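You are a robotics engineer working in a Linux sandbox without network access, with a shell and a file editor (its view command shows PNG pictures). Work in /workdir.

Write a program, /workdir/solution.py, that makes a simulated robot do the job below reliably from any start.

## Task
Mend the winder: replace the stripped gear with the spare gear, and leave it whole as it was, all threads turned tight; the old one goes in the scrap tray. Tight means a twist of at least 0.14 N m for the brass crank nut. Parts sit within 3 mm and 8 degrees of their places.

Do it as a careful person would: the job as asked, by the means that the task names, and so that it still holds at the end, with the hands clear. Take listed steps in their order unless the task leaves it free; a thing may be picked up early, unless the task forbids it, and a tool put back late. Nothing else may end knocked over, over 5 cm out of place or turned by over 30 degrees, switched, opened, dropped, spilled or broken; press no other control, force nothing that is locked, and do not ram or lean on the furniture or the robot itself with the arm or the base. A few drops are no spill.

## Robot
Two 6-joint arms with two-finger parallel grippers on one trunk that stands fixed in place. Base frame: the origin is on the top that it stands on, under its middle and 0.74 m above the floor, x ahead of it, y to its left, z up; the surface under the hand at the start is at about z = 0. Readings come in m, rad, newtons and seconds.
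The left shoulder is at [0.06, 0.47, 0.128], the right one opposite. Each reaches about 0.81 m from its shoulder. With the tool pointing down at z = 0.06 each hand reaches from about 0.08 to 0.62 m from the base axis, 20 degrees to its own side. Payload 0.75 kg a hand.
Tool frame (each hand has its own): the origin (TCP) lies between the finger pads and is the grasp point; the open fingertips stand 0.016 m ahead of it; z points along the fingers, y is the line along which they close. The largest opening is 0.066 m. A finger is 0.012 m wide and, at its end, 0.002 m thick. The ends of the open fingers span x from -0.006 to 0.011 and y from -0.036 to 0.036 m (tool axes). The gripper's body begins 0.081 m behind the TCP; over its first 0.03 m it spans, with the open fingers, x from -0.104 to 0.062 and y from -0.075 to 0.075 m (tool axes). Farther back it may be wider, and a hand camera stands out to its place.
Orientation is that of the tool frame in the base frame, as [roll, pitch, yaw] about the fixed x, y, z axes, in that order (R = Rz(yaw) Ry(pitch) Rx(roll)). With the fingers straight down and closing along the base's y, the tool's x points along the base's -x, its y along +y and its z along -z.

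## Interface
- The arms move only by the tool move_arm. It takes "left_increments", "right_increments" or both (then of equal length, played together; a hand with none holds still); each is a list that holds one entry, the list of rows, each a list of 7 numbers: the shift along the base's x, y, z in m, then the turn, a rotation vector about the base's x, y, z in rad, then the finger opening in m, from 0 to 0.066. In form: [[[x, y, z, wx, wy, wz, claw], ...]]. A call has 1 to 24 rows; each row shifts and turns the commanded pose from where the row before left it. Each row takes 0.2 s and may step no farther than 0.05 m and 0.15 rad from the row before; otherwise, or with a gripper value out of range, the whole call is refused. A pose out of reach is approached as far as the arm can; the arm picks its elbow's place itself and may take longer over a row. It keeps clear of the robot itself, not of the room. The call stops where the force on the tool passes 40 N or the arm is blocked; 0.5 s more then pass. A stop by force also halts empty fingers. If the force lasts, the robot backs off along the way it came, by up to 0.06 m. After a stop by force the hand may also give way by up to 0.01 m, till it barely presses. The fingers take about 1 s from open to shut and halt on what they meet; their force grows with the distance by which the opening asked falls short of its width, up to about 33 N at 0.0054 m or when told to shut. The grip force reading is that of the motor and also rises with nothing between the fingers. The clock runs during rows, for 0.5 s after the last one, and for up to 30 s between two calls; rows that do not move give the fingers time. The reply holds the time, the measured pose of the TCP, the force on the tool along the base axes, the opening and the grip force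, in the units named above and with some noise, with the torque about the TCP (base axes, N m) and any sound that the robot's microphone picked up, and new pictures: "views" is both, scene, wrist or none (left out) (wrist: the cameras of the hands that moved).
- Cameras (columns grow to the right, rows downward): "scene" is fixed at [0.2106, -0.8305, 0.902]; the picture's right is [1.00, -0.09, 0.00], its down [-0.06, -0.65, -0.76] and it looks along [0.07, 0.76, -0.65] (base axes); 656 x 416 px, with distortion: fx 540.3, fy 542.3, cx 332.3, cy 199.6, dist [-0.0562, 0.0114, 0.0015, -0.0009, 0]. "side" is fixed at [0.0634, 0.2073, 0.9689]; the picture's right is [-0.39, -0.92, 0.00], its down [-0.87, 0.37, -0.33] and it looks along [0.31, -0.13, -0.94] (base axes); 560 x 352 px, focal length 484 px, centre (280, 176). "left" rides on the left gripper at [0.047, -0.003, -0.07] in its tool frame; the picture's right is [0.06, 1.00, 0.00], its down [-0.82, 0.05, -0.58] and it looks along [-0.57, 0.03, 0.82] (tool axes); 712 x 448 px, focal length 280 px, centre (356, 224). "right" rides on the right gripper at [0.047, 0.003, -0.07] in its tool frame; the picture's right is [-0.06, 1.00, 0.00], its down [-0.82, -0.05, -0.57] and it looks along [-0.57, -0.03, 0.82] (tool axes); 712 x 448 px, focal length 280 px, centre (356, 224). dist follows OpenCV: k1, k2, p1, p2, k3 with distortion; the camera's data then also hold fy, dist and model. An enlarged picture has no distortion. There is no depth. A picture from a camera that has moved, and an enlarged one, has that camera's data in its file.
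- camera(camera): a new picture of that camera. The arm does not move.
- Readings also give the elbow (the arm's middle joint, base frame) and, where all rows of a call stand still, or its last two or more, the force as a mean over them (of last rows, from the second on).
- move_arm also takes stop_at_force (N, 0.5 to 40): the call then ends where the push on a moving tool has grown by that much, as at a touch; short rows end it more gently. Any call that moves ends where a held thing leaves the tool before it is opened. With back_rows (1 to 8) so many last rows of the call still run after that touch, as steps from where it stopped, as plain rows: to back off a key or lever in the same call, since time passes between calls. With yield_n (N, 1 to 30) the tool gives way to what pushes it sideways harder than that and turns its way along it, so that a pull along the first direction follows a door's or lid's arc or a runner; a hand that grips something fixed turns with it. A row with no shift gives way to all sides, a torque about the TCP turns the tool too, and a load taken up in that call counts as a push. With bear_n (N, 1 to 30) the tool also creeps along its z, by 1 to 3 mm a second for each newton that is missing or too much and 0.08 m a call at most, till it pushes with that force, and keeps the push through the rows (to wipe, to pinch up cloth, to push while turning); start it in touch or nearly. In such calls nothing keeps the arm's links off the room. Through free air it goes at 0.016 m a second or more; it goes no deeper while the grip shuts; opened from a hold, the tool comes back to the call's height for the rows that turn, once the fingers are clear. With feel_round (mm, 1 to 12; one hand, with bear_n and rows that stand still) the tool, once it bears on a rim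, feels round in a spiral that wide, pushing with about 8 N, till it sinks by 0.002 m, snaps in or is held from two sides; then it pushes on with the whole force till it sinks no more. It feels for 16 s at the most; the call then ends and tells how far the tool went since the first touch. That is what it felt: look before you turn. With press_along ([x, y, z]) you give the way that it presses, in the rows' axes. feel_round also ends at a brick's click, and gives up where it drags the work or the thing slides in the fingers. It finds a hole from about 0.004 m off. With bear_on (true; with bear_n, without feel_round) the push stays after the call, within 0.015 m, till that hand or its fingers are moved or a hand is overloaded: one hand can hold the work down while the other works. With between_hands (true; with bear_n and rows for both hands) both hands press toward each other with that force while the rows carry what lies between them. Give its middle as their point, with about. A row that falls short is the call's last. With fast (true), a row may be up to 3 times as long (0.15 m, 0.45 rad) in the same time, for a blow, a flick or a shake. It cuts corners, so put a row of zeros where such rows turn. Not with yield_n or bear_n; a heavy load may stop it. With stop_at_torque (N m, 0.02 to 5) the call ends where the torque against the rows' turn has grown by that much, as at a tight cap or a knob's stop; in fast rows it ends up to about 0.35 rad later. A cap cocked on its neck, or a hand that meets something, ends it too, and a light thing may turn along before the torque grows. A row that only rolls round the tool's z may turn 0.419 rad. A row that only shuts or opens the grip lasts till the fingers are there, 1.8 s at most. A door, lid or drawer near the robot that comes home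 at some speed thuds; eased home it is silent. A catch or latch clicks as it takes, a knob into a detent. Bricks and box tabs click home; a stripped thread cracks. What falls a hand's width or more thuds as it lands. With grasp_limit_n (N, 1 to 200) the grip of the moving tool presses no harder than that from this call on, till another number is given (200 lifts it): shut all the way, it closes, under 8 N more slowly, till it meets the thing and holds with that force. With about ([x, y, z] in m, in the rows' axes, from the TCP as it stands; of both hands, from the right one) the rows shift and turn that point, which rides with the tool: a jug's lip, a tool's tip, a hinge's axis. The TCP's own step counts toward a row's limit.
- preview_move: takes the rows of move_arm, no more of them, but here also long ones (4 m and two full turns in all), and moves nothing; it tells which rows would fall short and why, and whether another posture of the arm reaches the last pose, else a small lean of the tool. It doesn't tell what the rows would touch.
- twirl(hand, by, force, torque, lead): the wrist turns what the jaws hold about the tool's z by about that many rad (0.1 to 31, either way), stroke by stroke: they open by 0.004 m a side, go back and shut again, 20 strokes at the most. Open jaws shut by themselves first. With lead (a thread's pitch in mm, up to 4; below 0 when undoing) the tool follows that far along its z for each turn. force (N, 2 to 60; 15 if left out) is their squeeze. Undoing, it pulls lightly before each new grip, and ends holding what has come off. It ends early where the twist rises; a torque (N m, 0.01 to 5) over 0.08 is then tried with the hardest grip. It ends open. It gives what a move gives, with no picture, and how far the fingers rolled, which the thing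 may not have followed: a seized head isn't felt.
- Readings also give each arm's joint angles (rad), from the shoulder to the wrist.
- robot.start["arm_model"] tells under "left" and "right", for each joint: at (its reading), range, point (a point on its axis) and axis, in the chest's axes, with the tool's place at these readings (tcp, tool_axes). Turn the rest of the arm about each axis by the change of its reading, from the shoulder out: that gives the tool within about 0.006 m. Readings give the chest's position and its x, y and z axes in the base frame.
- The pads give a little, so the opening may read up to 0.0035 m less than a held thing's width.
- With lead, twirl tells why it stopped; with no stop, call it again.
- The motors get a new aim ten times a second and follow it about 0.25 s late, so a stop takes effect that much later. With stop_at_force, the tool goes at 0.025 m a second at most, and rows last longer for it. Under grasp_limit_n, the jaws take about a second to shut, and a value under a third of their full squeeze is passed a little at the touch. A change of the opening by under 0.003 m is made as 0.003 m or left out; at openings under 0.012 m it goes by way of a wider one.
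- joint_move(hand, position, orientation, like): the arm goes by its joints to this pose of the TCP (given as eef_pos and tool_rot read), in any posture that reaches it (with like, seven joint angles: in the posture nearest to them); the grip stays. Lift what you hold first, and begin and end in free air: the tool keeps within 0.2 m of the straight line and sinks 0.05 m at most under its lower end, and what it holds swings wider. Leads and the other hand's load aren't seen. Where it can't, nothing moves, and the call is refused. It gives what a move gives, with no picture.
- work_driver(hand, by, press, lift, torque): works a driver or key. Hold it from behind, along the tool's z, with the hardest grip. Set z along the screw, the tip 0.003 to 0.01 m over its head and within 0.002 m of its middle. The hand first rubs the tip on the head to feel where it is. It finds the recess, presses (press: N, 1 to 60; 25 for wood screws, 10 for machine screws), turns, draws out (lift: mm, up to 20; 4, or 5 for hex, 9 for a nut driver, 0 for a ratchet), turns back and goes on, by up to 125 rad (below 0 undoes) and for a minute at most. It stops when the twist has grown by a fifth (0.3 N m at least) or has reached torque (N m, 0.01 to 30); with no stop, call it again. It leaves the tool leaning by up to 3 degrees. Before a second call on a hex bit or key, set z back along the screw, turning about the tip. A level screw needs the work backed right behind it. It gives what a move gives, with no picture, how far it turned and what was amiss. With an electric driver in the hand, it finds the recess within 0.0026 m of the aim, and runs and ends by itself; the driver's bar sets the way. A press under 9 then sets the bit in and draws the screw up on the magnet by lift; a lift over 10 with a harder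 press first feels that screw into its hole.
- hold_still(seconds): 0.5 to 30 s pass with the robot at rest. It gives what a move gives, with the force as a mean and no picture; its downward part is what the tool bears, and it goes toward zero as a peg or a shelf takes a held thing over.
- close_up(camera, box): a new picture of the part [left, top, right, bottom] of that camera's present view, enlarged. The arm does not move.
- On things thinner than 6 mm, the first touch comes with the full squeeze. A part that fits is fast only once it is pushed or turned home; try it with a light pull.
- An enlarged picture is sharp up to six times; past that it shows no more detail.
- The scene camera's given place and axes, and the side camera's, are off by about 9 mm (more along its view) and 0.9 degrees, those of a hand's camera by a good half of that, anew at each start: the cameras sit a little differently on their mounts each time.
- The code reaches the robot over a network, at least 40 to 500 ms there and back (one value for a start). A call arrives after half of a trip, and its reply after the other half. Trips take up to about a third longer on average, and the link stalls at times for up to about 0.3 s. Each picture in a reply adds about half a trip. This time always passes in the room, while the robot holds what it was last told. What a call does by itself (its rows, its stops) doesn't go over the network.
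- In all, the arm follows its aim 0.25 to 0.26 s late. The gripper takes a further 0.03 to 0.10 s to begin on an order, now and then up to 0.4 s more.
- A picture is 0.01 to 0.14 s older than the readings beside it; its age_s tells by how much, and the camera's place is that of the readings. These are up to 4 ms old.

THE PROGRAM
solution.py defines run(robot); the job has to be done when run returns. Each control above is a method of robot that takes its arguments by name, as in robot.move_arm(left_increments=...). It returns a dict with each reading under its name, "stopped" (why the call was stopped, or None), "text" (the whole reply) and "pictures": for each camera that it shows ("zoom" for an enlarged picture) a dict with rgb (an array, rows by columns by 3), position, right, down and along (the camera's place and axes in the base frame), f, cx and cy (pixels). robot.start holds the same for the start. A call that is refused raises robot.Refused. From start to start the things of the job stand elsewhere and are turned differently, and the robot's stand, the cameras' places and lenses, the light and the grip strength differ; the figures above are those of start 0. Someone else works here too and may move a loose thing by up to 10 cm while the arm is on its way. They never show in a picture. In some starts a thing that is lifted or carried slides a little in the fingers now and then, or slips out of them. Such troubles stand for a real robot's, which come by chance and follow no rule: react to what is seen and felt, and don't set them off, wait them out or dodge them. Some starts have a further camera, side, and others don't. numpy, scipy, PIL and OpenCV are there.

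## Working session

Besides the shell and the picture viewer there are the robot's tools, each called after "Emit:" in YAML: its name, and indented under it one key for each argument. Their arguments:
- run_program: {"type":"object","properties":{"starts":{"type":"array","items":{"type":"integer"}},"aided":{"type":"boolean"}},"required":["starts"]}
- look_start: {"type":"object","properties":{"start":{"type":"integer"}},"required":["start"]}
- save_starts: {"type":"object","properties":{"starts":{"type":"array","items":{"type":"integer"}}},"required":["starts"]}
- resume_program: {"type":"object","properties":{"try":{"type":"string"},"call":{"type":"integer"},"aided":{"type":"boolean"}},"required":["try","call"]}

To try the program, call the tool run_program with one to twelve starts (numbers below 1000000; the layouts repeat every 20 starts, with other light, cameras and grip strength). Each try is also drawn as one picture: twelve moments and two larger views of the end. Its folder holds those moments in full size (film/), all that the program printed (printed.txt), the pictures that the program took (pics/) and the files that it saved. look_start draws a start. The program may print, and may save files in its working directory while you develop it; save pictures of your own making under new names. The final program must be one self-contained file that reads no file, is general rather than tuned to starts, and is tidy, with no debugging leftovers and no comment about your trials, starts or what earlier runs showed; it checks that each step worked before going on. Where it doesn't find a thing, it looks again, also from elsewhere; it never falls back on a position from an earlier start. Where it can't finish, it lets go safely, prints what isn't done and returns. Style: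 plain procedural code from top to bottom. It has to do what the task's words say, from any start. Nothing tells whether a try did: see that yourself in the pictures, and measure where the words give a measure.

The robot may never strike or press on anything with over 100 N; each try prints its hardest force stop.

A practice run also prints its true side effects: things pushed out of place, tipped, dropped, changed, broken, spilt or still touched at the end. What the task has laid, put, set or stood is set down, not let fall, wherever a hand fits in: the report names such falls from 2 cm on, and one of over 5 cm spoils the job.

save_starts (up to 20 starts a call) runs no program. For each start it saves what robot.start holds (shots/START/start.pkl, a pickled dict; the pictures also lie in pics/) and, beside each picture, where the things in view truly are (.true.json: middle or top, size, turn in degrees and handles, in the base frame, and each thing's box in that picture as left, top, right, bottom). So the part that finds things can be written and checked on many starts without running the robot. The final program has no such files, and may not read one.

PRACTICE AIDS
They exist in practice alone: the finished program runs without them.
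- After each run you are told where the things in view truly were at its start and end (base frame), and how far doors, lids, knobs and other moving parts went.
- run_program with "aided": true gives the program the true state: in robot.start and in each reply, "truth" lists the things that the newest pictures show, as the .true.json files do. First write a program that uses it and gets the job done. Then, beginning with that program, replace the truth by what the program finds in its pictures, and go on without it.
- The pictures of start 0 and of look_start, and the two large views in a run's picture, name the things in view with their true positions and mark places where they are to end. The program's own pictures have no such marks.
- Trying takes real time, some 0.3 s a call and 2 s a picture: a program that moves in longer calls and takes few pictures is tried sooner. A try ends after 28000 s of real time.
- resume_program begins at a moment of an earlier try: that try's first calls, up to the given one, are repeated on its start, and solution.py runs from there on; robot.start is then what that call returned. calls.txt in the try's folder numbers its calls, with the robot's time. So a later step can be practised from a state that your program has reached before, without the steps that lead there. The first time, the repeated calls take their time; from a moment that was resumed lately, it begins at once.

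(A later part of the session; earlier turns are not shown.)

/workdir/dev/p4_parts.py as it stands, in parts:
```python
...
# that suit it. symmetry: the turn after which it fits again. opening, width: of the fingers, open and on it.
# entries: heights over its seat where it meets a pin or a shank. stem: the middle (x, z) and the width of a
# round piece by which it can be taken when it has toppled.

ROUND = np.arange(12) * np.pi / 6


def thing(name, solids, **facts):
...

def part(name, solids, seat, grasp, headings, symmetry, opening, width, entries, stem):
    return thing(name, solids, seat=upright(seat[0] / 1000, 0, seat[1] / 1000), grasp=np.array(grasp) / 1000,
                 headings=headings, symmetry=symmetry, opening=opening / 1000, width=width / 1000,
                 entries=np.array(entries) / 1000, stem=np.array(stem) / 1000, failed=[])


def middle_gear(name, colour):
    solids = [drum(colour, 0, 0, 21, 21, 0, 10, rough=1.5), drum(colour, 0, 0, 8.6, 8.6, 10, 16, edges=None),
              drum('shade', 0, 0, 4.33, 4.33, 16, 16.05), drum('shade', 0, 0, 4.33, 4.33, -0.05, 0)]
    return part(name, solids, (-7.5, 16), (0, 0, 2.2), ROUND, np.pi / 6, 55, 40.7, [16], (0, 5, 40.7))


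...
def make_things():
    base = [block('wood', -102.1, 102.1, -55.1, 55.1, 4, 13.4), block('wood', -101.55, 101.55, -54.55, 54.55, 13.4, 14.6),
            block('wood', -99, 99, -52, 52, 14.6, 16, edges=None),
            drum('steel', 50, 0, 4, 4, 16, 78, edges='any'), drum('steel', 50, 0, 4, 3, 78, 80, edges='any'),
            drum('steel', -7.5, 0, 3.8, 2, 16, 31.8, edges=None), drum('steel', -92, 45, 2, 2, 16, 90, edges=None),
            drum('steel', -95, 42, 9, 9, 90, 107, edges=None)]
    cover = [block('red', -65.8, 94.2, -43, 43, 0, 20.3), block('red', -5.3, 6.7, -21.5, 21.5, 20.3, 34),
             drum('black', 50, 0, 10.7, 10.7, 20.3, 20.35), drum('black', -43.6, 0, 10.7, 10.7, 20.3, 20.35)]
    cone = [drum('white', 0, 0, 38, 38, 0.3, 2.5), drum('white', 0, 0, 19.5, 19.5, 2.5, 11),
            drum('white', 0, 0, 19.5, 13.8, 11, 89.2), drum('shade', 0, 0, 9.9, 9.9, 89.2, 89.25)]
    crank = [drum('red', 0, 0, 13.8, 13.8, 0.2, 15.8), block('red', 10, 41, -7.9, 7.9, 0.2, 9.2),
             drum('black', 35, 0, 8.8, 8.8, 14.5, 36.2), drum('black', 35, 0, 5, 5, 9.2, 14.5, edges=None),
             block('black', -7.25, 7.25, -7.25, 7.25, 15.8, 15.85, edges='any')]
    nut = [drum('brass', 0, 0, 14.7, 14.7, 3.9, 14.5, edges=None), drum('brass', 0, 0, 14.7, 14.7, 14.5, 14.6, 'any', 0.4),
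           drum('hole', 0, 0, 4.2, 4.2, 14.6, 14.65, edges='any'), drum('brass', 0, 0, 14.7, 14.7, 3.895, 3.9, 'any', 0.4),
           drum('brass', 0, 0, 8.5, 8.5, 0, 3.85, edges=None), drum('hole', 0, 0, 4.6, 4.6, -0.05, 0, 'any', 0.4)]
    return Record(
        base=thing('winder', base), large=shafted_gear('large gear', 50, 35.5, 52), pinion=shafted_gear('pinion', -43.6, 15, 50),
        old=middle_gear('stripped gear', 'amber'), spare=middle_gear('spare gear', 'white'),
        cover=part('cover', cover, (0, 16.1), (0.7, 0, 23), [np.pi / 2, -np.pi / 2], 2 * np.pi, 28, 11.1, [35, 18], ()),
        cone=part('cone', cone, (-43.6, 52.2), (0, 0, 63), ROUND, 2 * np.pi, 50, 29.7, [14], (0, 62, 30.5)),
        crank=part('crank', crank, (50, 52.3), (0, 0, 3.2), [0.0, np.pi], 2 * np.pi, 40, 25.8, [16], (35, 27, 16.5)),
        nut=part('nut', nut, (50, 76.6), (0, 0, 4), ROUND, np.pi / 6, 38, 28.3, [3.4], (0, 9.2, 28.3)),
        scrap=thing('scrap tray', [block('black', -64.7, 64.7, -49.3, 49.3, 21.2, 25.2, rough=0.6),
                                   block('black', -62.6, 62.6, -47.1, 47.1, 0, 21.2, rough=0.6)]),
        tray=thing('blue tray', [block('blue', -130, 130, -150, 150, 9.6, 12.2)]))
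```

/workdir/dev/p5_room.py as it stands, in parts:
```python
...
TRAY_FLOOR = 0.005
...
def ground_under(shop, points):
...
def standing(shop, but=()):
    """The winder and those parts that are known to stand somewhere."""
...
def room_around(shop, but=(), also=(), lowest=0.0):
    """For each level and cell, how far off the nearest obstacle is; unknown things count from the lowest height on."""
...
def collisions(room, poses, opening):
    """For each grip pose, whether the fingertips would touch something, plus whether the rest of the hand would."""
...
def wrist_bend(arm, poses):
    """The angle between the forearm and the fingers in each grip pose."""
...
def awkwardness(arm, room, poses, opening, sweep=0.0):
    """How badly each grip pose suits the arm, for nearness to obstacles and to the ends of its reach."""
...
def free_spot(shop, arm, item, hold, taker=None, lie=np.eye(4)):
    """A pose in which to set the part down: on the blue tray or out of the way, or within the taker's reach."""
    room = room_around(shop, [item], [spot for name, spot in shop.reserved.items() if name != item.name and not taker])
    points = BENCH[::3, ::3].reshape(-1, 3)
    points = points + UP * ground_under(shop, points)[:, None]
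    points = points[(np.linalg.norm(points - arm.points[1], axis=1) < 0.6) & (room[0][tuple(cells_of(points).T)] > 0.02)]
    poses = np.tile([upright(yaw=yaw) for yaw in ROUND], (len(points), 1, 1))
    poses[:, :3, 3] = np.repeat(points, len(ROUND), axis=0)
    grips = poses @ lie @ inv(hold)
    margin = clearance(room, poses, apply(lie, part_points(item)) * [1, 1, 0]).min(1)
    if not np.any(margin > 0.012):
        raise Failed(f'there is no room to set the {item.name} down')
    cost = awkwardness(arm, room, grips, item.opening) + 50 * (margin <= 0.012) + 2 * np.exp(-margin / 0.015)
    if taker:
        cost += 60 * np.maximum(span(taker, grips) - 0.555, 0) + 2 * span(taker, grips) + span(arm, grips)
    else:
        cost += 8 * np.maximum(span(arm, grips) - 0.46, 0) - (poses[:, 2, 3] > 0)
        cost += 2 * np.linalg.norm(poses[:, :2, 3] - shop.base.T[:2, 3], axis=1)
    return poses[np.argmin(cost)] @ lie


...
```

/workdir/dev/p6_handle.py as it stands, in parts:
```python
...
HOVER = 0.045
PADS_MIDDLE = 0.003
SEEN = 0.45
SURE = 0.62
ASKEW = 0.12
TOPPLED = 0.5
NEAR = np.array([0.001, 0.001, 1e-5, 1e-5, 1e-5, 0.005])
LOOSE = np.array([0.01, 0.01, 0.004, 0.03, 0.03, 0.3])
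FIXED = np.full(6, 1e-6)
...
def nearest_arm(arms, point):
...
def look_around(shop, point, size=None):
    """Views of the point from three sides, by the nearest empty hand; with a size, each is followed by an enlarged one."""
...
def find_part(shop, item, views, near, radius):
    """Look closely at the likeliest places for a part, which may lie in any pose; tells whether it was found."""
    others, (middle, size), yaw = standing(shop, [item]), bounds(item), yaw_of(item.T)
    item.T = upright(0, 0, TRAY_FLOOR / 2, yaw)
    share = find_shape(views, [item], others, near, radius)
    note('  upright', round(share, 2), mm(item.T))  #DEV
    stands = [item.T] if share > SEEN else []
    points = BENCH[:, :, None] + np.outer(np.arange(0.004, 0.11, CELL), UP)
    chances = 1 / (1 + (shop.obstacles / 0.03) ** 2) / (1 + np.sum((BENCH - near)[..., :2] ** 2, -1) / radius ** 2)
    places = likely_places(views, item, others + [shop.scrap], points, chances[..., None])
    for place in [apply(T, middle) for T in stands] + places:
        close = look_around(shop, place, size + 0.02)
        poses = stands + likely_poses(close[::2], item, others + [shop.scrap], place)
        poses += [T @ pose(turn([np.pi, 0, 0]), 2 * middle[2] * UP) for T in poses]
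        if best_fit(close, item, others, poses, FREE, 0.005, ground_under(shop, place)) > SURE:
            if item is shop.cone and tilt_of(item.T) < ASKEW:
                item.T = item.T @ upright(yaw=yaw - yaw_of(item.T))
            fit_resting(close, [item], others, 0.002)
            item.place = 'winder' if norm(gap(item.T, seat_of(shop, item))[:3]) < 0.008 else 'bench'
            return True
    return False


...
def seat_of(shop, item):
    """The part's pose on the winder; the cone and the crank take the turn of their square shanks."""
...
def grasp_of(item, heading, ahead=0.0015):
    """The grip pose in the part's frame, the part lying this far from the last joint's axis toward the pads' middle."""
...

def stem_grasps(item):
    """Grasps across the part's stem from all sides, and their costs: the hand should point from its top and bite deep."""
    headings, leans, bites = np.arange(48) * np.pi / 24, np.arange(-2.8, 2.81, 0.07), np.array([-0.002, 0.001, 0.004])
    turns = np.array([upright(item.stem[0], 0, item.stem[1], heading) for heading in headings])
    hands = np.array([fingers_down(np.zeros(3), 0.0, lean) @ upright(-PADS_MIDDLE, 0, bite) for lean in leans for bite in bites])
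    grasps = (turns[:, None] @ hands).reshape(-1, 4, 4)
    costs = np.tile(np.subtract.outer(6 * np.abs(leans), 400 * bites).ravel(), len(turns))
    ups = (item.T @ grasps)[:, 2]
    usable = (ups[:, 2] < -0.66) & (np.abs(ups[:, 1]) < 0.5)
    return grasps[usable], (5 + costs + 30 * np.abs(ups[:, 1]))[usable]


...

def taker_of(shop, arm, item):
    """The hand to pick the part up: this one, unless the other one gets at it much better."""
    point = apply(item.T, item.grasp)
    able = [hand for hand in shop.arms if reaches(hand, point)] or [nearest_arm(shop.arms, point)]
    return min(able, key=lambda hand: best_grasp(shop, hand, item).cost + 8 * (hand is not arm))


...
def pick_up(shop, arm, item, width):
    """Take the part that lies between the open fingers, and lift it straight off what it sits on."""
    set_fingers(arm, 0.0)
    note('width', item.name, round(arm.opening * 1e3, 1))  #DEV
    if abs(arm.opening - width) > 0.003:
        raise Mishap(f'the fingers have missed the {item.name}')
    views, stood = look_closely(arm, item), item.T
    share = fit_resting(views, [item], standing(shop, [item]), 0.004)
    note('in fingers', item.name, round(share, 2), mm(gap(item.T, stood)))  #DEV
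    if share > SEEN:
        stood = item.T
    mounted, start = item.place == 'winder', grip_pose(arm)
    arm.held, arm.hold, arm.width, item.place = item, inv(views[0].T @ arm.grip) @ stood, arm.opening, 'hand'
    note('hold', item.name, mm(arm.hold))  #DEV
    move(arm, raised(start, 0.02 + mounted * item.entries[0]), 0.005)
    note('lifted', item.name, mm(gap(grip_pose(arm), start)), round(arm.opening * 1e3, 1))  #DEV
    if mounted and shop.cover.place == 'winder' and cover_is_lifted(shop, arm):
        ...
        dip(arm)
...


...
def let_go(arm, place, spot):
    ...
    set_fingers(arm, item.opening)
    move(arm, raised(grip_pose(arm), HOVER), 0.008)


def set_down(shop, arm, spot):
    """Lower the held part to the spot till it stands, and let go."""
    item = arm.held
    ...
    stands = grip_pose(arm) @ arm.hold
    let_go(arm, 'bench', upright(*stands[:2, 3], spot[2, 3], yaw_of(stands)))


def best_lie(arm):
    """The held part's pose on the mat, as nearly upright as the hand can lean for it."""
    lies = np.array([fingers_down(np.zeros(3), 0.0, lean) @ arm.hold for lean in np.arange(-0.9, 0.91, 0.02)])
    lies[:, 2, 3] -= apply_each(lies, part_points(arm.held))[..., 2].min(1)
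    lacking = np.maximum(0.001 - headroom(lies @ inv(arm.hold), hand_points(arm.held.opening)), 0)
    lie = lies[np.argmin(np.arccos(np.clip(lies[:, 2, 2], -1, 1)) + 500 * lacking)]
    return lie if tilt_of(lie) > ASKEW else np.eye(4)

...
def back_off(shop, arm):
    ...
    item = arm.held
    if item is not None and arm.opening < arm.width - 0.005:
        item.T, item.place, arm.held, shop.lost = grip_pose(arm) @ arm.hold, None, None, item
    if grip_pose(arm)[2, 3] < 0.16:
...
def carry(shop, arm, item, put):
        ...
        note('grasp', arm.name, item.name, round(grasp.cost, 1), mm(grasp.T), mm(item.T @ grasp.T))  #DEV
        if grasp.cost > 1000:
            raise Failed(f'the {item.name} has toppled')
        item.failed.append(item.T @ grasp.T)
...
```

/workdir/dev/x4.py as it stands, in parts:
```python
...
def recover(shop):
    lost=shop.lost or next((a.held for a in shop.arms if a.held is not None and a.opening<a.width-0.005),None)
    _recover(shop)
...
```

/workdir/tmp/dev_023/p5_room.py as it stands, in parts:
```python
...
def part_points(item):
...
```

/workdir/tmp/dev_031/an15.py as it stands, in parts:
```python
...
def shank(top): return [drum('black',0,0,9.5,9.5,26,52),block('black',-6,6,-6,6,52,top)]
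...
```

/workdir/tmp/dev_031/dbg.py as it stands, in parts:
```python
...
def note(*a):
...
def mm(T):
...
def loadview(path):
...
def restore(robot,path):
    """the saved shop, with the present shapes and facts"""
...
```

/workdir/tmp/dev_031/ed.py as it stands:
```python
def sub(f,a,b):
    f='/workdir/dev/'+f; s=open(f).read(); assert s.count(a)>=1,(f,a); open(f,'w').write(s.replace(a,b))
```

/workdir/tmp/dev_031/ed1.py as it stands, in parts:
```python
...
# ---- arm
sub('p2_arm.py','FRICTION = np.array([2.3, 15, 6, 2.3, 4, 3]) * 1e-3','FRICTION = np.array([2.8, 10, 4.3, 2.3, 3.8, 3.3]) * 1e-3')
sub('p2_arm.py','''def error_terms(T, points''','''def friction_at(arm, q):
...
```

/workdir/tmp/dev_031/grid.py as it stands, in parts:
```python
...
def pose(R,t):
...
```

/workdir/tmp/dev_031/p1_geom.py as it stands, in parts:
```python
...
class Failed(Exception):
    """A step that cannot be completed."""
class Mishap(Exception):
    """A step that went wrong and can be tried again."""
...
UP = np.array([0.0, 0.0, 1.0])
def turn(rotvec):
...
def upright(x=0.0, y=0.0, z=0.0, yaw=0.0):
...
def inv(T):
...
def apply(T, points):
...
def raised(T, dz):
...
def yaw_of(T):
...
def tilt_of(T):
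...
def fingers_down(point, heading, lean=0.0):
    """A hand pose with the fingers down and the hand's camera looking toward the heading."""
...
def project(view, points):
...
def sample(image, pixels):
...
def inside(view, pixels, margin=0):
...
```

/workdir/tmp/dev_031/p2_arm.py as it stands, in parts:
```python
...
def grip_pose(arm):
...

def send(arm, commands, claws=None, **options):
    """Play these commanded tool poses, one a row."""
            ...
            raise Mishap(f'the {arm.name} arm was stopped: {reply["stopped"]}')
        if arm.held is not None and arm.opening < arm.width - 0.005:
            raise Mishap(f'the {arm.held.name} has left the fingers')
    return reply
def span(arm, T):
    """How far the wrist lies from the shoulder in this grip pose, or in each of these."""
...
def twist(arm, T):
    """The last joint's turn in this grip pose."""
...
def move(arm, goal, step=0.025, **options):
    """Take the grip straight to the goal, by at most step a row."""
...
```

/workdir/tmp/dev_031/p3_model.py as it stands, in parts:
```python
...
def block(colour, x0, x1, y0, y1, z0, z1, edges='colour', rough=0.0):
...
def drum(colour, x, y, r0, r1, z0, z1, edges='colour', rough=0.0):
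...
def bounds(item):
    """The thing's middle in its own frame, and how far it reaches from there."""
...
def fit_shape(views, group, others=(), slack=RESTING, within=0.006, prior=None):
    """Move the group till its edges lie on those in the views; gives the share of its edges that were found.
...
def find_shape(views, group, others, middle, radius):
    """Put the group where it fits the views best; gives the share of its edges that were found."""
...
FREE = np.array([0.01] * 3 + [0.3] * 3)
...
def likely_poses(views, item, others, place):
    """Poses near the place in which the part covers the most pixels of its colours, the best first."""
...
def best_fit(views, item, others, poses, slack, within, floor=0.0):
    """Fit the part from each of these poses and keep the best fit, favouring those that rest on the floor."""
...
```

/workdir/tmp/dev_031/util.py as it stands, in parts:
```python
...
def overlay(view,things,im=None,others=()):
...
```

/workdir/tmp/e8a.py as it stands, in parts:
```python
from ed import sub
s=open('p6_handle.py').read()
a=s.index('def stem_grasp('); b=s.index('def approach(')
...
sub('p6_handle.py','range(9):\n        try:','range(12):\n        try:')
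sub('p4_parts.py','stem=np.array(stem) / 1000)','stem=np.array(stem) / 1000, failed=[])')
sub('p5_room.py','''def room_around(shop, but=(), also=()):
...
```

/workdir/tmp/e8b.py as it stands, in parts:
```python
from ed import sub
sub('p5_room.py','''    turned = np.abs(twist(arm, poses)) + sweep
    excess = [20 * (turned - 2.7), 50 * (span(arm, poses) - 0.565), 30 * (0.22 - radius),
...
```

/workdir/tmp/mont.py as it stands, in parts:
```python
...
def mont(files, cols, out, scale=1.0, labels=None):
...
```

View /workdir/tmp/m1.png

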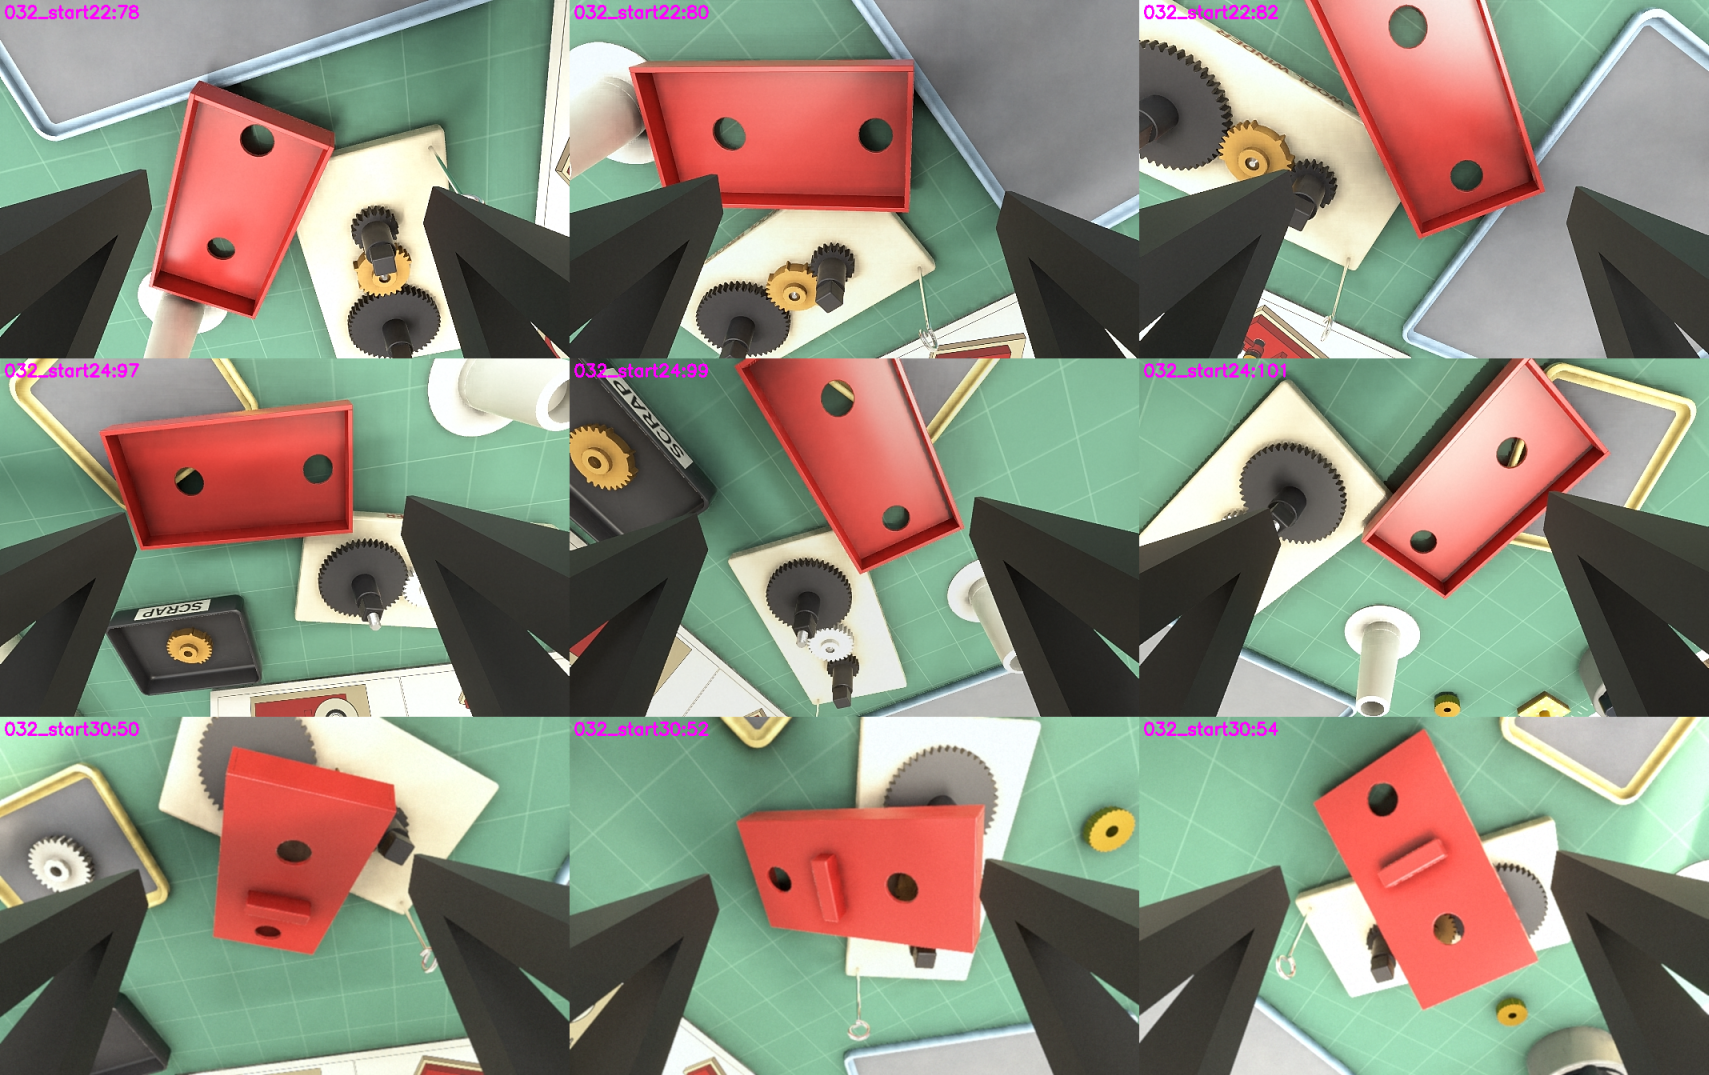

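```bash
cd /workdir/dev; cat util.py | head -60; cat > /workdir/tmp/e8c.py <<'E'
from ed import sub
sub('p4_parts.py','''    cover = [block('red', -65.8, 94.2, -43, 43, 0, 20.3), block('red', -5.3, 6.7, -21.5, 21.5, 20.3, 34),
             drum('black', 50, 0, 10.7, 10.7, 20.3, 20.35), drum('black', -43.6, 0, 10.7, 10.7, 20.3, 20.35)]
''','''    cover = [block('red', -65.8, 94.2, -43, 43, 17.3, 20.3), block('red', -5.3, 6.7, -21.5, 21.5, 20.3, 34)]
    cover += [block('red', -65.8, 94.2, y, y + 3, 0, 17.3) for y in (-43, 40)]
    cover += [block('red', x, x + 3, -40, 40, 0, 17.3) for x in (-65.8, 91.2)]
    cover += [drum('black', x, 0, 10.7, 10.7, z, z + 0.05) for x in (50, -43.6) for z in (20.3, 17.25)]
''')
E
PYTHONPATH=. python3 /workdir/tmp/e8c.py
```

```text
import json,glob,pickle,sys,cv2,numpy as np
sys.path.insert(0,'/workdir/tmp')
from mont import mont
np.set_printoptions(precision=2,suppress=True,linewidth=200)
def loadpic(path):
    p=json.load(open(path[:-4]+'.json'))
    p={k:(np.array(v) if isinstance(v,list) else v) for k,v in p.items()}
    p['rgb']=cv2.imread(path)[...,::-1].copy()
    return p
def shot(i): return pickle.load(open(f'/workdir/shots/{i}/start.pkl','rb'))
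def truth(i):
    T={}
    for f in glob.glob(f'/workdir/shots/{i}/pics/*.true.json'):
        for t in json.load(open(f))['things']: T[t['name']]=t
    return T
def overlay(view,things,im=None,others=()):
    from p3_model import expected_edges,project,apply,match_edges
    im=view.rgb[...,::-1].copy() if im is None else im
    for t in things:
        e=expected_edges(view,[t],[o for o in list(things)+list(others) if o is not t])
        if not len(e.points): continue
        P,_,off,sure=match_edges(view,e,t.T,3); sc=view.f/np.linalg.norm(P.mean(0)-view.T[:3,3])
        for u,o,s,r in zip(project(view,apply(t.T,e.points)),off,sure,e.rough):
            cv2.circle(im,(int(u[0]*16),int(u[1]*16)),14,(255,255,0) if abs(o)<max(1.3,5e-4*sc)+r*sc and s>0.5 else (255,0,255),-1,cv2.LINE_AA,4)
    return im
def fit_sizes(obs,free,rounds=(0.003,0.002,0.001,0.0005,0.0004)):
    """obs: list of (view, things). free: list of (name,[(solid,index,sign)...]) sizes or (name,thing,axis) poses"""
    from p3_model import expected_edges,project,apply,match_edges,edge_normals,outline_of,inv,moved,norm
    def bump(f,d):
        if len(f)==2:
            for s,i,sg in f[1]: s.size[i]+=sg*d
        else:
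            for t in (f[1] if isinstance(f[1],list) else [f[1]]):
                e=np.zeros(6); e[f[2]]=d; t.T=t.T@moved(np.eye(4),e)
    def locate(solid,pts):
        s=solid.size
        if solid.round:
            h=(pts[:,2]-s[4])/(s[5]-s[4]); a=np.arctan2(pts[:,1]-s[1],pts[:,0]-s[0])
            def f():
                s=solid.size; r=s[2]+h*(s[3]-s[2]); return np.column_stack([s[0]+r*np.cos(a),s[1]+r*np.sin(a),s[4]+h*(s[5]-s[4])])
        else:
            lo,hi=s[0::2].copy(),s[1::2].copy(); h=(pts-lo)/(hi-lo)
            def f(): s=solid.size; return s[0::2]+h*(s[1::2]-s[0::2])
        return f
    for w in rounds:
        C=[]
        for v,ts in obs:
            for t in ts:
                e=expected_edges(v,[t],[o for o in ts if o is not t])
                if not len(e.points): continue
                sc=v.f/norm(v.T[:3,3]-apply(t.T,e.points.mean(0))); reach=int(np.clip(w*sc,3,30))
                P,N,off,sure=match_edges(v,e,t.T,reach); sh=max(0.35*reach,1.5e-4*sc)+2*e.rough*sc
                for i in np.unique(e.owner):
                    m=e.owner==i; C.append((v,t,locate(t.solids[i],e.points[m]),N[m],off[m],(sure/(1+(off/sh)**2)**2/sh**2)[m]))
        pred=lambda:np.concatenate([np.sum(project(v,apply(t.T,f()))*N,1) for v,t,f,N,_,_ in C])
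        p0=pred(); J=[]
        for f in free: bump(f,1e-5); J.append((pred()-p0)/1e-5); bump(f,-1e-5)
        J=np.array(J).T; off=np.concatenate([c[4] for c in C]); W=np.concatenate([c[5] for c in C])
        H=J.T@(J*W[:,None])+np.diag([1/0.002**2 if len(f)==2 or f[2]<3 else 100 for f in free]); d=np.linalg.solve(H,J.T@(W*off))
        for f,x in zip(free,d): bump(f,x)
```

```bash
cd /workdir/dev; cat > an33.py <<'E'
from p7_job import *; from util import *; from dbg import *
def Vs(run,ns): return [loadview(glob.glob(f'/workdir/runs/{run}/views/{n:03d}_*.pkl')[0]) for n in ns]
def P(x,y,z,*e): return pose(Rotation.from_euler('xyz',e,degrees=True).as_matrix(),np.array([x,y,z])/1000)
if __name__=='__main__':
    shop=make_things(); c=shop.cover; ims=[]
    for run,ns,T in (('032_start22',range(77,83),P(291.5,208,33.7,179.4,-5.5,56.7)),('032_start24',range(96,102),P(264.8,-59.6,34.6,178.1,-1,87)),('032_start30',range(49,55),P(266,-97.2,59.5,-179.9,25.7,-24))):
        vs=Vs(run,ns); out=[]
        for k,F in enumerate([np.eye(3),turn([np.pi,0,0]),turn([0,np.pi,0]),turn([0,0,np.pi])]):
            m=np.array([0.0142,0,0.01015]); c.T=T@pose(F,m-F@m); s=fit_shape(vs,[c],[],FREE,0.005); out.append((s,c.T)); print(run,k,round(s,2),mm(c.T))
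        c.T=max(out,key=lambda o:o[0])[1]; ims.append(overlay(vs[3],[c]))
        if run=='032_start22':
            v=vs[3]; v2=vs[1]
            # profile across the walls at rim height
            for vv in (v,v2,vs[5]):
              for name,a,b in (('end-',[-0.070,0.005,0],[-0.058,0.005,0]),('end+',[0.098,0.005,0],[0.086,0.005,0]),('y-',[0.01,-0.047,0],[0.01,-0.035,0]),('y+',[0.01,0.047,0],[0.01,0.035,0])):
                pts=np.linspace(a,b,25); px=project(vv,apply(c.T,pts)); 
                if inside(vv,px).all(): print(name,sample(vv.rgb.astype(np.float32),px)[:,0].astype(int))
    mont(ims,3,'/workdir/tmp/m1.png',0.8,['a','b','c'])
E
python3 an33.py
```

```text
032_start22 0 0.75 [291.5 208.2 32.5 | 177.3 -5.9 56.8]
032_start22 1 0.76 [293.4 209.4 12.4 | -2.7 -5.9 56.8]
032_start22 2 0.77 [308.9 233.0 15.3 | 2.8 5.9 -123.2]
032_start22 3 0.96 [306.9 231.8 35.4 | -177.3 5.9 -123.2]
end- [ 47  48  48  46  44  45  44  46 146 175 198 201 201 198 185 160 153 152 151 152 151 153 154 157 160]
end+ [ 43  52  52  46  46  50  54  79 180 206 212 214 218 216 161 155 154 153 153 152 151 150 150 149 149]
y- [233 232 231 226 222 225 223 251 218 215 228 233 236 242 171 168 172 174 174 173 172 168 163 159 155]
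y+ [ 93 101 137 155 163 166 169 175 200 246 244 245 250 226 220 219 221 222 225 229 231 231 231 235 237]
end- [139 138 139 140 141 141 142 148 142 207 252 255 255 255 235 249 254 202 109  86  68  56  56  53  47]
end+ [ 80  78  77  77  79  82  86 133 200 217 220 225 231 197 155 155 157 158 159 159 158 158 158 157 156]
y- [ 91  92  91  88  85  86  92 123 186 236 252 252 253 254 214 220 227 223 213 210 230 226 228 229 230]
y+ [126 124 121 121 118 122 126 139 168 221 249 254 255 250 215 187 188 185 184 176 197 177 175 179 183]
end- [149 139 130 113  99  96  91 101 148 199 220 229 228 243 207 167 157 157 153 153 150 145 140 135 132]
y- [203 201 197 194 194 191 196 222 212 220 239 240 240 242 210 192 195 190 183 177 170 174 182 178 181]
y+ [122 122 119 119 119 120 120 132 171 241 253 249 254 244 198 199 186 186 187 189 194 206 222 231 235]
032_start24 0 0.76 [264.8 -59.8 34.7 | 177.8 -1.2 87.0]
032_start24 1 0.76 [265.5 -59.5 14.4 | -2.2 -1.2 87.0]
032_start24 2 0.77 [267.0 -31.1 15.0 | 2.2 1.2 -93.0]
032_start24 3 0.96 [266.2 -31.5 35.2 | -177.8 1.1 -93.0]
032_start30 0 0.77 [266.0 -97.2 59.5 | -180.0 25.7 -24.0]
032_start30 1 0.77 [258.0 -93.6 41.2 | 0.1 25.7 -24.0]
032_start30 2 0.88 [281.4 -104.1 28.9 | 0.0 -25.7 156.0]
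032_start30 3 0.78 [289.4 -107.7 47.1 | 180.0 -25.7 156.0]
```

View /workdir/tmp/m1.png

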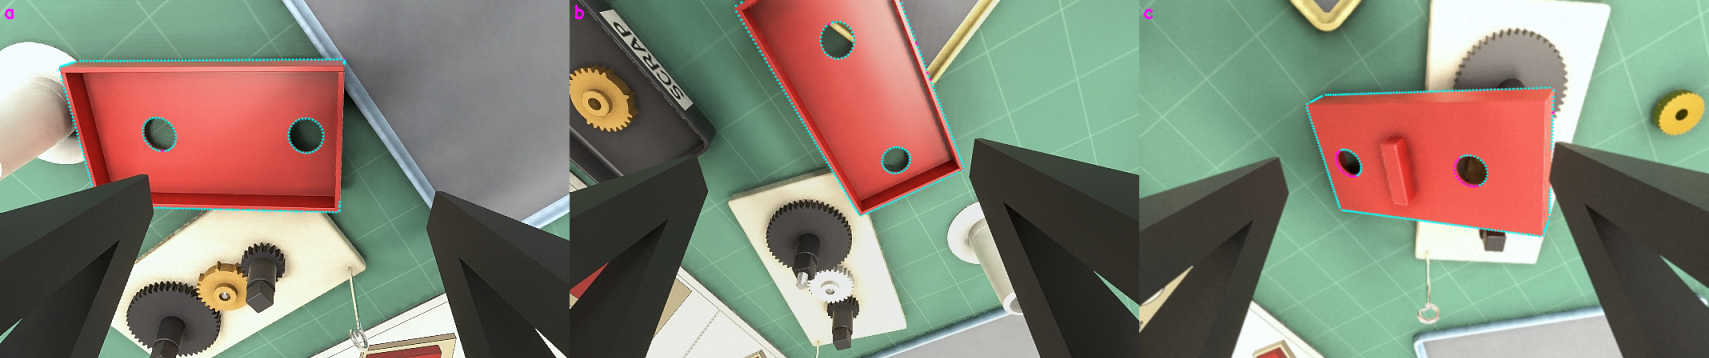

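```bash
cd /workdir/dev; cat > /workdir/tmp/e8d.py <<'E'
from ed import sub
sub('p4_parts.py','''# entries: heights over its seat where it meets a pin or a shank. stem: the middle (x, z) and the width of a
# round piece by which it can be taken when it has toppled.
''','''# entries: heights over its seat where it meets a pin or a shank. stems: the pieces by which it can be taken
# however it lies, each with its middle (x, z), its width, and the hand's leans from the part's top that reach it.
''')
sub('p4_parts.py','''ROUND = np.arange(12) * np.pi / 6
''','''ROUND = np.arange(12) * np.pi / 6
LENGTHWISE = [np.pi / 2, -np.pi / 2]
''')
sub('p4_parts.py','width, entries, stem):','width, entries, *stems):')
sub('p4_parts.py','''stem=np.array(stem) / 1000, failed=[])
''','''stems=stems, failed=[])


def stem(x, z, width, leans=(0.0, 2.8), headings=np.arange(48) * np.pi / 24):
    return Record(point=np.array([x, 0, z]) / 1000, width=width / 1000, leans=leans, headings=headings)
''')
sub('p4_parts.py','[16], (0, 5, 40.7))','[16], stem(0, 5, 40.7))')
sub('p4_parts.py',"[np.pi / 2, -np.pi / 2], 2 * np.pi, 28, 11.1, [35, 18], ()),","""LENGTHWISE, 2 * np.pi, 28, 11.1, [35, 18],
                   stem(0.7, 29, 11.1, (0.0, 1.0), LENGTHWISE), *[stem(x, 7, 2.1, (2.1, 2.8), LENGTHWISE) for x in (-64.3, 92.7)]),""")
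sub('p4_parts.py','(0, 62, 30.5)','stem(0, 62, 30.5)')
sub('p4_parts.py','(35, 27, 16.5)','stem(35, 27, 16.5)')
sub('p4_parts.py','(0, 9.2, 28.3)','stem(0, 9.2, 28.3)')
s=open('p6_handle.py').read()
a=s.index('def stem_grasps('); b=s.index('def taker_of(')
s=s[:a]+'''def stem_grasps(item, stem):
    """Grasps across a stem, with their costs and widths; the hand should point from the part's top and bite deep."""
    leans = np.outer(np.arange(stem.leans[0], stem.leans[1] + 0.01, 0.07), [1, -1]).ravel()
    bites = np.array([-0.002, 0.001, 0.004])
    hands = np.array([fingers_down(np.zeros(3), 0.0, lean) @ upright(-PADS_MIDDLE, 0, bite) for lean in leans for bite in bites])
    grasps = np.vstack([upright(*stem.point, heading) @ hands for heading in stem.headings])
    costs = np.tile(np.subtract.outer(6 * np.abs(leans), 400 * bites).ravel(), len(stem.headings))
    _, askew, down = np.abs((item.T @ grasps)[:, 2, :3].T) * np.sign((item.T @ grasps)[:, 2, 2])
    usable = (down < -0.66)
    return grasps[usable], (5 + costs - 30 * askew)[usable], np.full(usable.sum(), stem.width)


def best_grasp(shop, arm, item):
    """The grasp that suits the part where it lies and, if it fits in one turn only, on its seat.

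    A part that has toppled or is hemmed in is taken by a stem, and a grasp that has failed is shunned."""
    grasps = np.array([grasp_of(item, heading) for heading in item.headings])
    room, widths = room_around(shop, [item]), np.full(len(grasps), item.width)
    costs = awkwardness(arm, room, seat_of(shop, item) @ grasps, item.opening) * (item.symmetry > np.pi)
    costs += HOPELESS * (tilt_of(item.T) > TOPPLED) - costs.min()
    if item.place == 'bench':
        choices = [(grasps, costs, widths)] + [stem_grasps(item, stem) for stem in item.stems]
        grasps, costs, widths = map(np.concatenate, zip(*choices))
        costs += 10 * collisions(room_around(shop, [item], lowest=0.03), item.T @ grasps, item.opening)
        for failed in item.failed:
            apart = (item.T @ grasps - failed)[:, :3] / [0.6, 0.6, 0.6, 0.01]
            costs += 6 * np.exp(-np.sum(apart ** 2, (1, 2)))
    costs += awkwardness(arm, room, item.T @ grasps, item.opening)
    best = np.argmin(costs)
    return Record(T=grasps[best], cost=costs[best], width=widths[best])


'''+s[b:]
open('p6_handle.py','w').write(s)
sub('p6_handle.py','''    _, askew, down = np.abs((item.T @ grasps)[:, 2, :3].T) * np.sign((item.T @ grasps)[:, 2, 2])
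    usable = (down < -0.66)
    return grasps[usable], (5 + costs - 30 * askew)[usable], np.full(usable.sum(), stem.width)
''','''    _, aslant, rising, _ = (item.T @ grasps)[:, 2].T
    usable = (rising < -0.66) & (np.abs(aslant) < 0.7)
    return grasps[usable], (5 + costs + 30 * np.abs(aslant))[usable], np.full(usable.sum(), stem.width)
''')
sub('p6_handle.py','TOPPLED = 0.5\n','TOPPLED = 0.5\nHOPELESS = 200\n')
sub('p6_handle.py','''        if grasp.cost > 1000:
            raise Failed(f'the {item.name} has toppled')''','''        if grasp.cost > HOPELESS:
            raise Failed(f'the {item.name} cannot be taken as it lies')''')
sub('p6_handle.py','''    others, (middle, size), yaw = standing(shop, [item]), bounds(item), yaw_of(item.T)
    item.T = upright(0, 0, TRAY_FLOOR / 2, yaw)
    share = find_shape(views, [item], others, near, radius)
    note('  upright', round(share, 2), mm(item.T))  #DEV
    stands = [item.T] if share > SEEN else []
''','''    others, (middle, size), was = standing(shop, [item]), bounds(item), item.T
    item.T = upright(0, 0, TRAY_FLOOR / 2, yaw_of(was))
    share = find_shape(views, [item], others, near, radius)
    note('  upright', round(share, 2), mm(item.T))  #DEV
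    guesses, pivot = [item.T, was], part_points(item).mean(0)
    flips = [pose(rot, pivot - rot @ pivot) for rot in turn(np.pi * np.eye(4, 3))]
''')
sub('p6_handle.py','''    for place in [apply(T, middle) for T in stands] + places:
        close = look_around(shop, place, size + 0.02)
        poses = stands + likely_poses(close[::2], item, others + [shop.scrap], place)
        poses += [T @ pose(turn([np.pi, 0, 0]), 2 * middle[2] * UP) for T in poses]
        if best_fit(close, item, others, poses, FREE, 0.005, ground_under(shop, place)) > SURE:
            if item is shop.cone and tilt_of(item.T) < ASKEW:
                item.T = item.T @ upright(yaw=yaw - yaw_of(item.T))
''','''    for place in [apply(guesses[0], middle)] * (share > SEEN) + places:
        close, floor = look_around(shop, place, size + 0.02), ground_under(shop, place)
        poses = guesses + likely_poses(close[::2], item, others + [shop.scrap], place)
        best_fit(close, item, others, [T @ flip for T in poses for flip in flips[::3]], FREE, max(0.005, size / 7), floor)
        if best_fit(close, item, others, [item.T @ flip for flip in flips], FREE, 0.005, floor) > SURE:
            if item is shop.cone and tilt_of(item.T) < ASKEW:
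                item.T = item.T @ upright(yaw=yaw_of(was) - yaw_of(item.T))
''')
sub('p6_handle.py','''    if abs(arm.opening - width) > 0.003:
        raise Mishap(f'the fingers have missed the {item.name}')''','''    if abs(arm.opening - width) > min(0.003, 0.7 * width):
        raise Mishap(f'the fingers have missed the {item.name}')''')
sub('p6_handle.py','move(arm, raised(grip_pose(arm), HOVER), 0.008)\n\n\ndef set_down','move(arm, grip_pose(arm) @ upright(z=-HOVER), 0.008)\n\n\ndef set_down')
sub('p6_handle.py','''    let_go(arm, 'bench', upright(*stands[:2, 3], spot[2, 3], yaw_of(stands)))
''','''    let_go(arm, 'bench', stands if tilt_of(spot) > ASKEW else upright(*stands[:2, 3], spot[2, 3], yaw_of(stands)))
''')
sub('p6_handle.py','''    """The held part's pose on the mat, as nearly upright as the hand can lean for it."""
    lies = np.array([fingers_down(np.zeros(3), 0.0, lean) @ arm.hold for lean in np.arange(-0.9, 0.91, 0.02)])
''','''    """The held part's pose on the mat: as nearly upright as the hand can lean for it, or else squarely on its side."""
    lies = np.array([fingers_down(np.zeros(3), 0.0, lean) @ arm.hold for lean in np.arange(-1.0, 1.001, 0.005)])
''')
sub('p6_handle.py','''    lie = lies[np.argmin(np.arccos(np.clip(lies[:, 2, 2], -1, 1)) + 500 * lacking)]
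''','''    tilts = np.arccos(np.clip(lies[:, 2, 2], -1, 1))
    lie = lies[np.argmin(np.where(tilts < 0.9, tilts, 1 + np.abs(tilts - np.pi / 2)) + 500 * lacking)]
''')
sub('p6_handle.py','''    if item is not None and arm.opening < arm.width - 0.005:
''','''    if has_dropped(arm):
''')
sub('p2_arm.py','''        if arm.held is not None and arm.opening < arm.width - 0.005:
''','''        if has_dropped(arm):
''')
sub('p2_arm.py','''def send(arm, commands''','''def has_dropped(arm):
    return arm.held is not None and arm.opening < max(arm.width - 0.005, arm.width / 3)


def send(arm, commands''')
sub('p5_room.py','''    cost = awkwardness(arm, room, grips, item.opening) + 50 * (margin <= 0.012) + 2 * np.exp(-margin / 0.015)
''','''    wanted = 1 + 2 * tilt_of(lie)
    cost = awkwardness(arm, room, grips, item.opening) + 50 * (margin <= 0.012) + 2 * wanted * np.exp(-margin / 0.015 / wanted)
''')
sub('x4.py','a.held is not None and a.opening<a.width-0.005','has_dropped(a)')
E
PYTHONPATH=. python3 /workdir/tmp/e8d.py; cat > an34.py <<'E'
from an33 import *; from an31 import cps; import p6_handle,time
for run,ns in (('032_start24',range(93,102)),('032_start22',range(74,83)),('032_start30',range(46,55))):
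    vs=Vs(run,ns); shop,name=restore(None,cps(run)[-1])
    for k,(T,pl) in vs[0].things.items(): getattr(shop,k).T=T; getattr(shop,k).place=pl
    p6_handle.look_around=lambda *a: vs[3:]
    t=time.time(); c=shop.cover; near=apply(c.T,bounds(c)[0]); print(run,find_part(shop,c,vs[:3],near,0.14),mm(c.T),round(time.time()-t))
    arm=nearest_arm(shop.arms,shop.base.T[:3,3])
    for stage in range(3):
        a=taker_of(shop,arm,c); g=best_grasp(shop,a,c); print('  grasp',a.name,round(g.cost,1),g.width,mm(g.T),mm(c.T@g.T),wrist_bend(a,(c.T@g.T)[None]))
        a.held,a.hold,c.place=c,inv(g.T),'hand'; lie=best_lie(a); spot=free_spot(shop,a,c,a.hold,lie=lie); H=spot@g.T
        print('  spot',mm(spot),'hand',mm(H),np.degrees(np.pi-tilt_of(H)).round(),wrist_bend(a,H[None]),twist(a,H).round(2),span(a,H).round(3)); a.held=None; c.T,c.place=spot,'bench'
        if tilt_of(spot)<ASKEW: break
E
python3 an34.py 2>&1 | cut -c1-250 | grep -v place
```

```text
Traceback (most recent call last):
  File "/workdir/dev/an34.py", line 4, in <module>
AttributeError: 'NoneType' object has no attribute 'T' and no __dict__ for setting new attributes
```

```bash
cd /workdir/dev; sed -i "s/    for k,(T,pl) in vs\[0\].things.items(): /    for k,(T,pl) in [i for i in vs[0].things.items() if i[0]!='lost']: /" an34.py; python3 an34.py 2>&1 | cut -c1-250 | grep -v place
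```

```text
  upright 0.38 [268.5 -31.7 2.5 | -0.0 -0.0 -94.7]
  poses [(70, '[260.0 -58.9 64.0 | 124.6 16.5 84.1]'), (69, '[262.5 -54.7 57.0 | 118.6 12.7 86.4]'), (69, '[261.1 -57.3 65.9 | -123.9 -17.4 -97.2]')]
  fits [(np.float64(0.94), 0.94, '[266.2 -31.5 35.2 | -177.9 1.1 -93.0]'), (np.float64(0.59), 0.74, '[267.0 -31.1 15.0 | 2.1 1.2 -93.0]'), (np.float64(0.19), 0.19, '[265.4 -42.2 44.7 | 45.7 -12.4 -95.4]')]
  fits [(np.float64(0.94), 0.94, '[266.2 -31.5 35.2 | -177.8 1.1 -93.0]'), (np.float64(0.6), 0.75, '[267.0 -31.1 15.0 | 2.2 1.2 -93.0]'), (np.float64(0.59), 0.74, '[265.5 -59.5 14.4 | -2.2 -1.2 87.0]')]
  free cover 0.94 [266.2 -31.5 35.2 | -177.8 1.1 -93.0]
032_start24 True [266.2 -31.5 35.2 | -177.8 1.1 -93.0] 58
  grasp left 19.0 0.0021000000000000003 [-64.3 -4.9 7.8 | 0.0 -43.6 90.0] [274.8 32.6 28.9 | 178.4 45.8 175.8] [1.03]
  spot [540.4 684.6 43.0 | 90.0 -0.0 60.0] hand [515.0 625.0 38.1 | 180.0 -46.4 -30.0] 46.0 [0.84] 2.29 0.4
  grasp left 16.1 0.0021000000000000003 [-64.3 -1.9 11.6 | -0.0 59.7 -90.0] [518.3 623.1 41.1 | 180.0 30.4 150.0] [0.84]
  spot [537.1 686.5 43.0 | 90.0 0.0 60.0] hand [515.0 625.0 41.1 | 180.0 30.4 150.0] 30.0 [0.84] -0.85 0.428
  grasp left 16.1 0.0021000000000000003 [-64.3 -1.9 11.6 | -0.0 59.7 -90.0] [515.0 625.0 41.1 | 180.0 30.4 150.0] [0.84]
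  spot [537.1 686.5 43.0 | 90.0 0.0 60.0] hand [515.0 625.0 41.1 | 180.0 30.4 150.0] 30.0 [0.84] -0.85 0.428
  upright 0.51 [309.8 231.1 2.5 | 0.0 0.0 -123.9]
  poses [(65, '[303.6 223.6 19.4 | -172.3 2.8 -122.4]'), (60, '[298.2 220.8 20.1 | 178.2 3.6 -121.8]'), (46, '[303.9 214.8 45.8 | 130.1 7.5 -118.9]')]
  fits [(np.float64(0.9), 0.9, '[306.9 231.8 35.3 | -177.2 6.0 -123.2]'), (np.float64(0.9), 0.9, '[306.9 231.8 35.3 | -177.2 6.0 -123.2]'), (np.float64(0.9), 0.9, '[306.9 231.8 35.3 | -177.3 6.0 -123.2]')]
  fits [(np.float64(0.9), 0.9, '[306.9 231.8 35.3 | -177.3 6.0 -123.2]'), (np.float64(0.68), 0.68, '[309.1 233.1 14.8 | 3.1 6.7 -123.1]'), (np.float64(0.65), 0.65, '[293.8 209.5 11.3 | -3.0 -6.9 57.0]')]
  free cover 0.9 [306.9 231.8 35.3 | -177.3 6.0 -123.2]
032_start22 True [306.9 231.8 35.3 | -177.3 6.0 -123.2] 71
  grasp left 25.3 0.0021000000000000003 [-64.3 -0.1 12.0 | -0.0 35.6 90.0] [343.2 286.0 30.1 | 172.9 -32.7 150.6] [1.63]
  spot [407.5 764.7 43.0 | -90.0 0.0 60.0] hand [365.0 715.0 43.1 | 180.0 54.4 -30.0] 54.0 [1.72] 1.94 0.485
  grasp left 8.1 0.0111 [0.7 0.6 24.0 | 180.0 -44.1 90.0] [387.1 777.3 42.4 | -180.0 45.8 150.0] [1.19]
  spot [305.0 415.0 5.0 | 0.0 0.0 90.0] hand [304.4 415.7 29.0 | 180.0 -44.1 180.0] 44.0 [1.63] 0.22 0.403
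  upright 0.39 [287.5 -97.2 2.5 | -0.0 -0.0 146.5]
  poses [(238, '[275.6 -100.6 49.6 | -0.1 -22.8 156.8]'), (231, '[277.8 -102.3 52.6 | 5.9 -21.1 156.5]'), (231, '[274.3 -100.5 52.0 | 4.5 -21.6 156.7]')]
  fits [(np.float64(0.88), 0.88, '[281.4 -104.1 28.9 | 0.0 -25.7 156.0]'), (np.float64(0.88), 0.88, '[281.4 -104.1 28.9 | 0.0 -25.7 156.0]'), (np.float64(0.88), 0.88, '[281.4 -104.1 28.9 | 0.0 -25.7 156.0]')]
  fits [(np.float64(0.88), 0.88, '[281.4 -104.1 28.9 | 0.0 -25.7 156.0]'), (np.float64(0.77), 0.77, '[258.0 -93.7 41.2 | 0.1 25.7 -24.0]'), (np.float64(0.76), 0.76, '[289.4 -107.7 47.2 | 179.9 -25.7 156.0]')]
  free cover 0.88 [281.4 -104.1 28.9 | 0.0 -25.7 156.0]
032_start30 True [281.4 -104.1 28.9 | 0.0 -25.7 156.0] 74
  grasp right 0.2 0.0111 [0.7 -1.5 23.0 | 180.0 0.0 90.0] [290.5 -106.5 49.9 | 154.3 -0.0 -114.0] [1.32]
  spot [380.0 -155.0 0.0 | 0.0 0.0 30.0] hand [381.4 -155.9 23.0 | -180.0 0.0 120.0] 0.0 [1.11] -1.82 0.463
```

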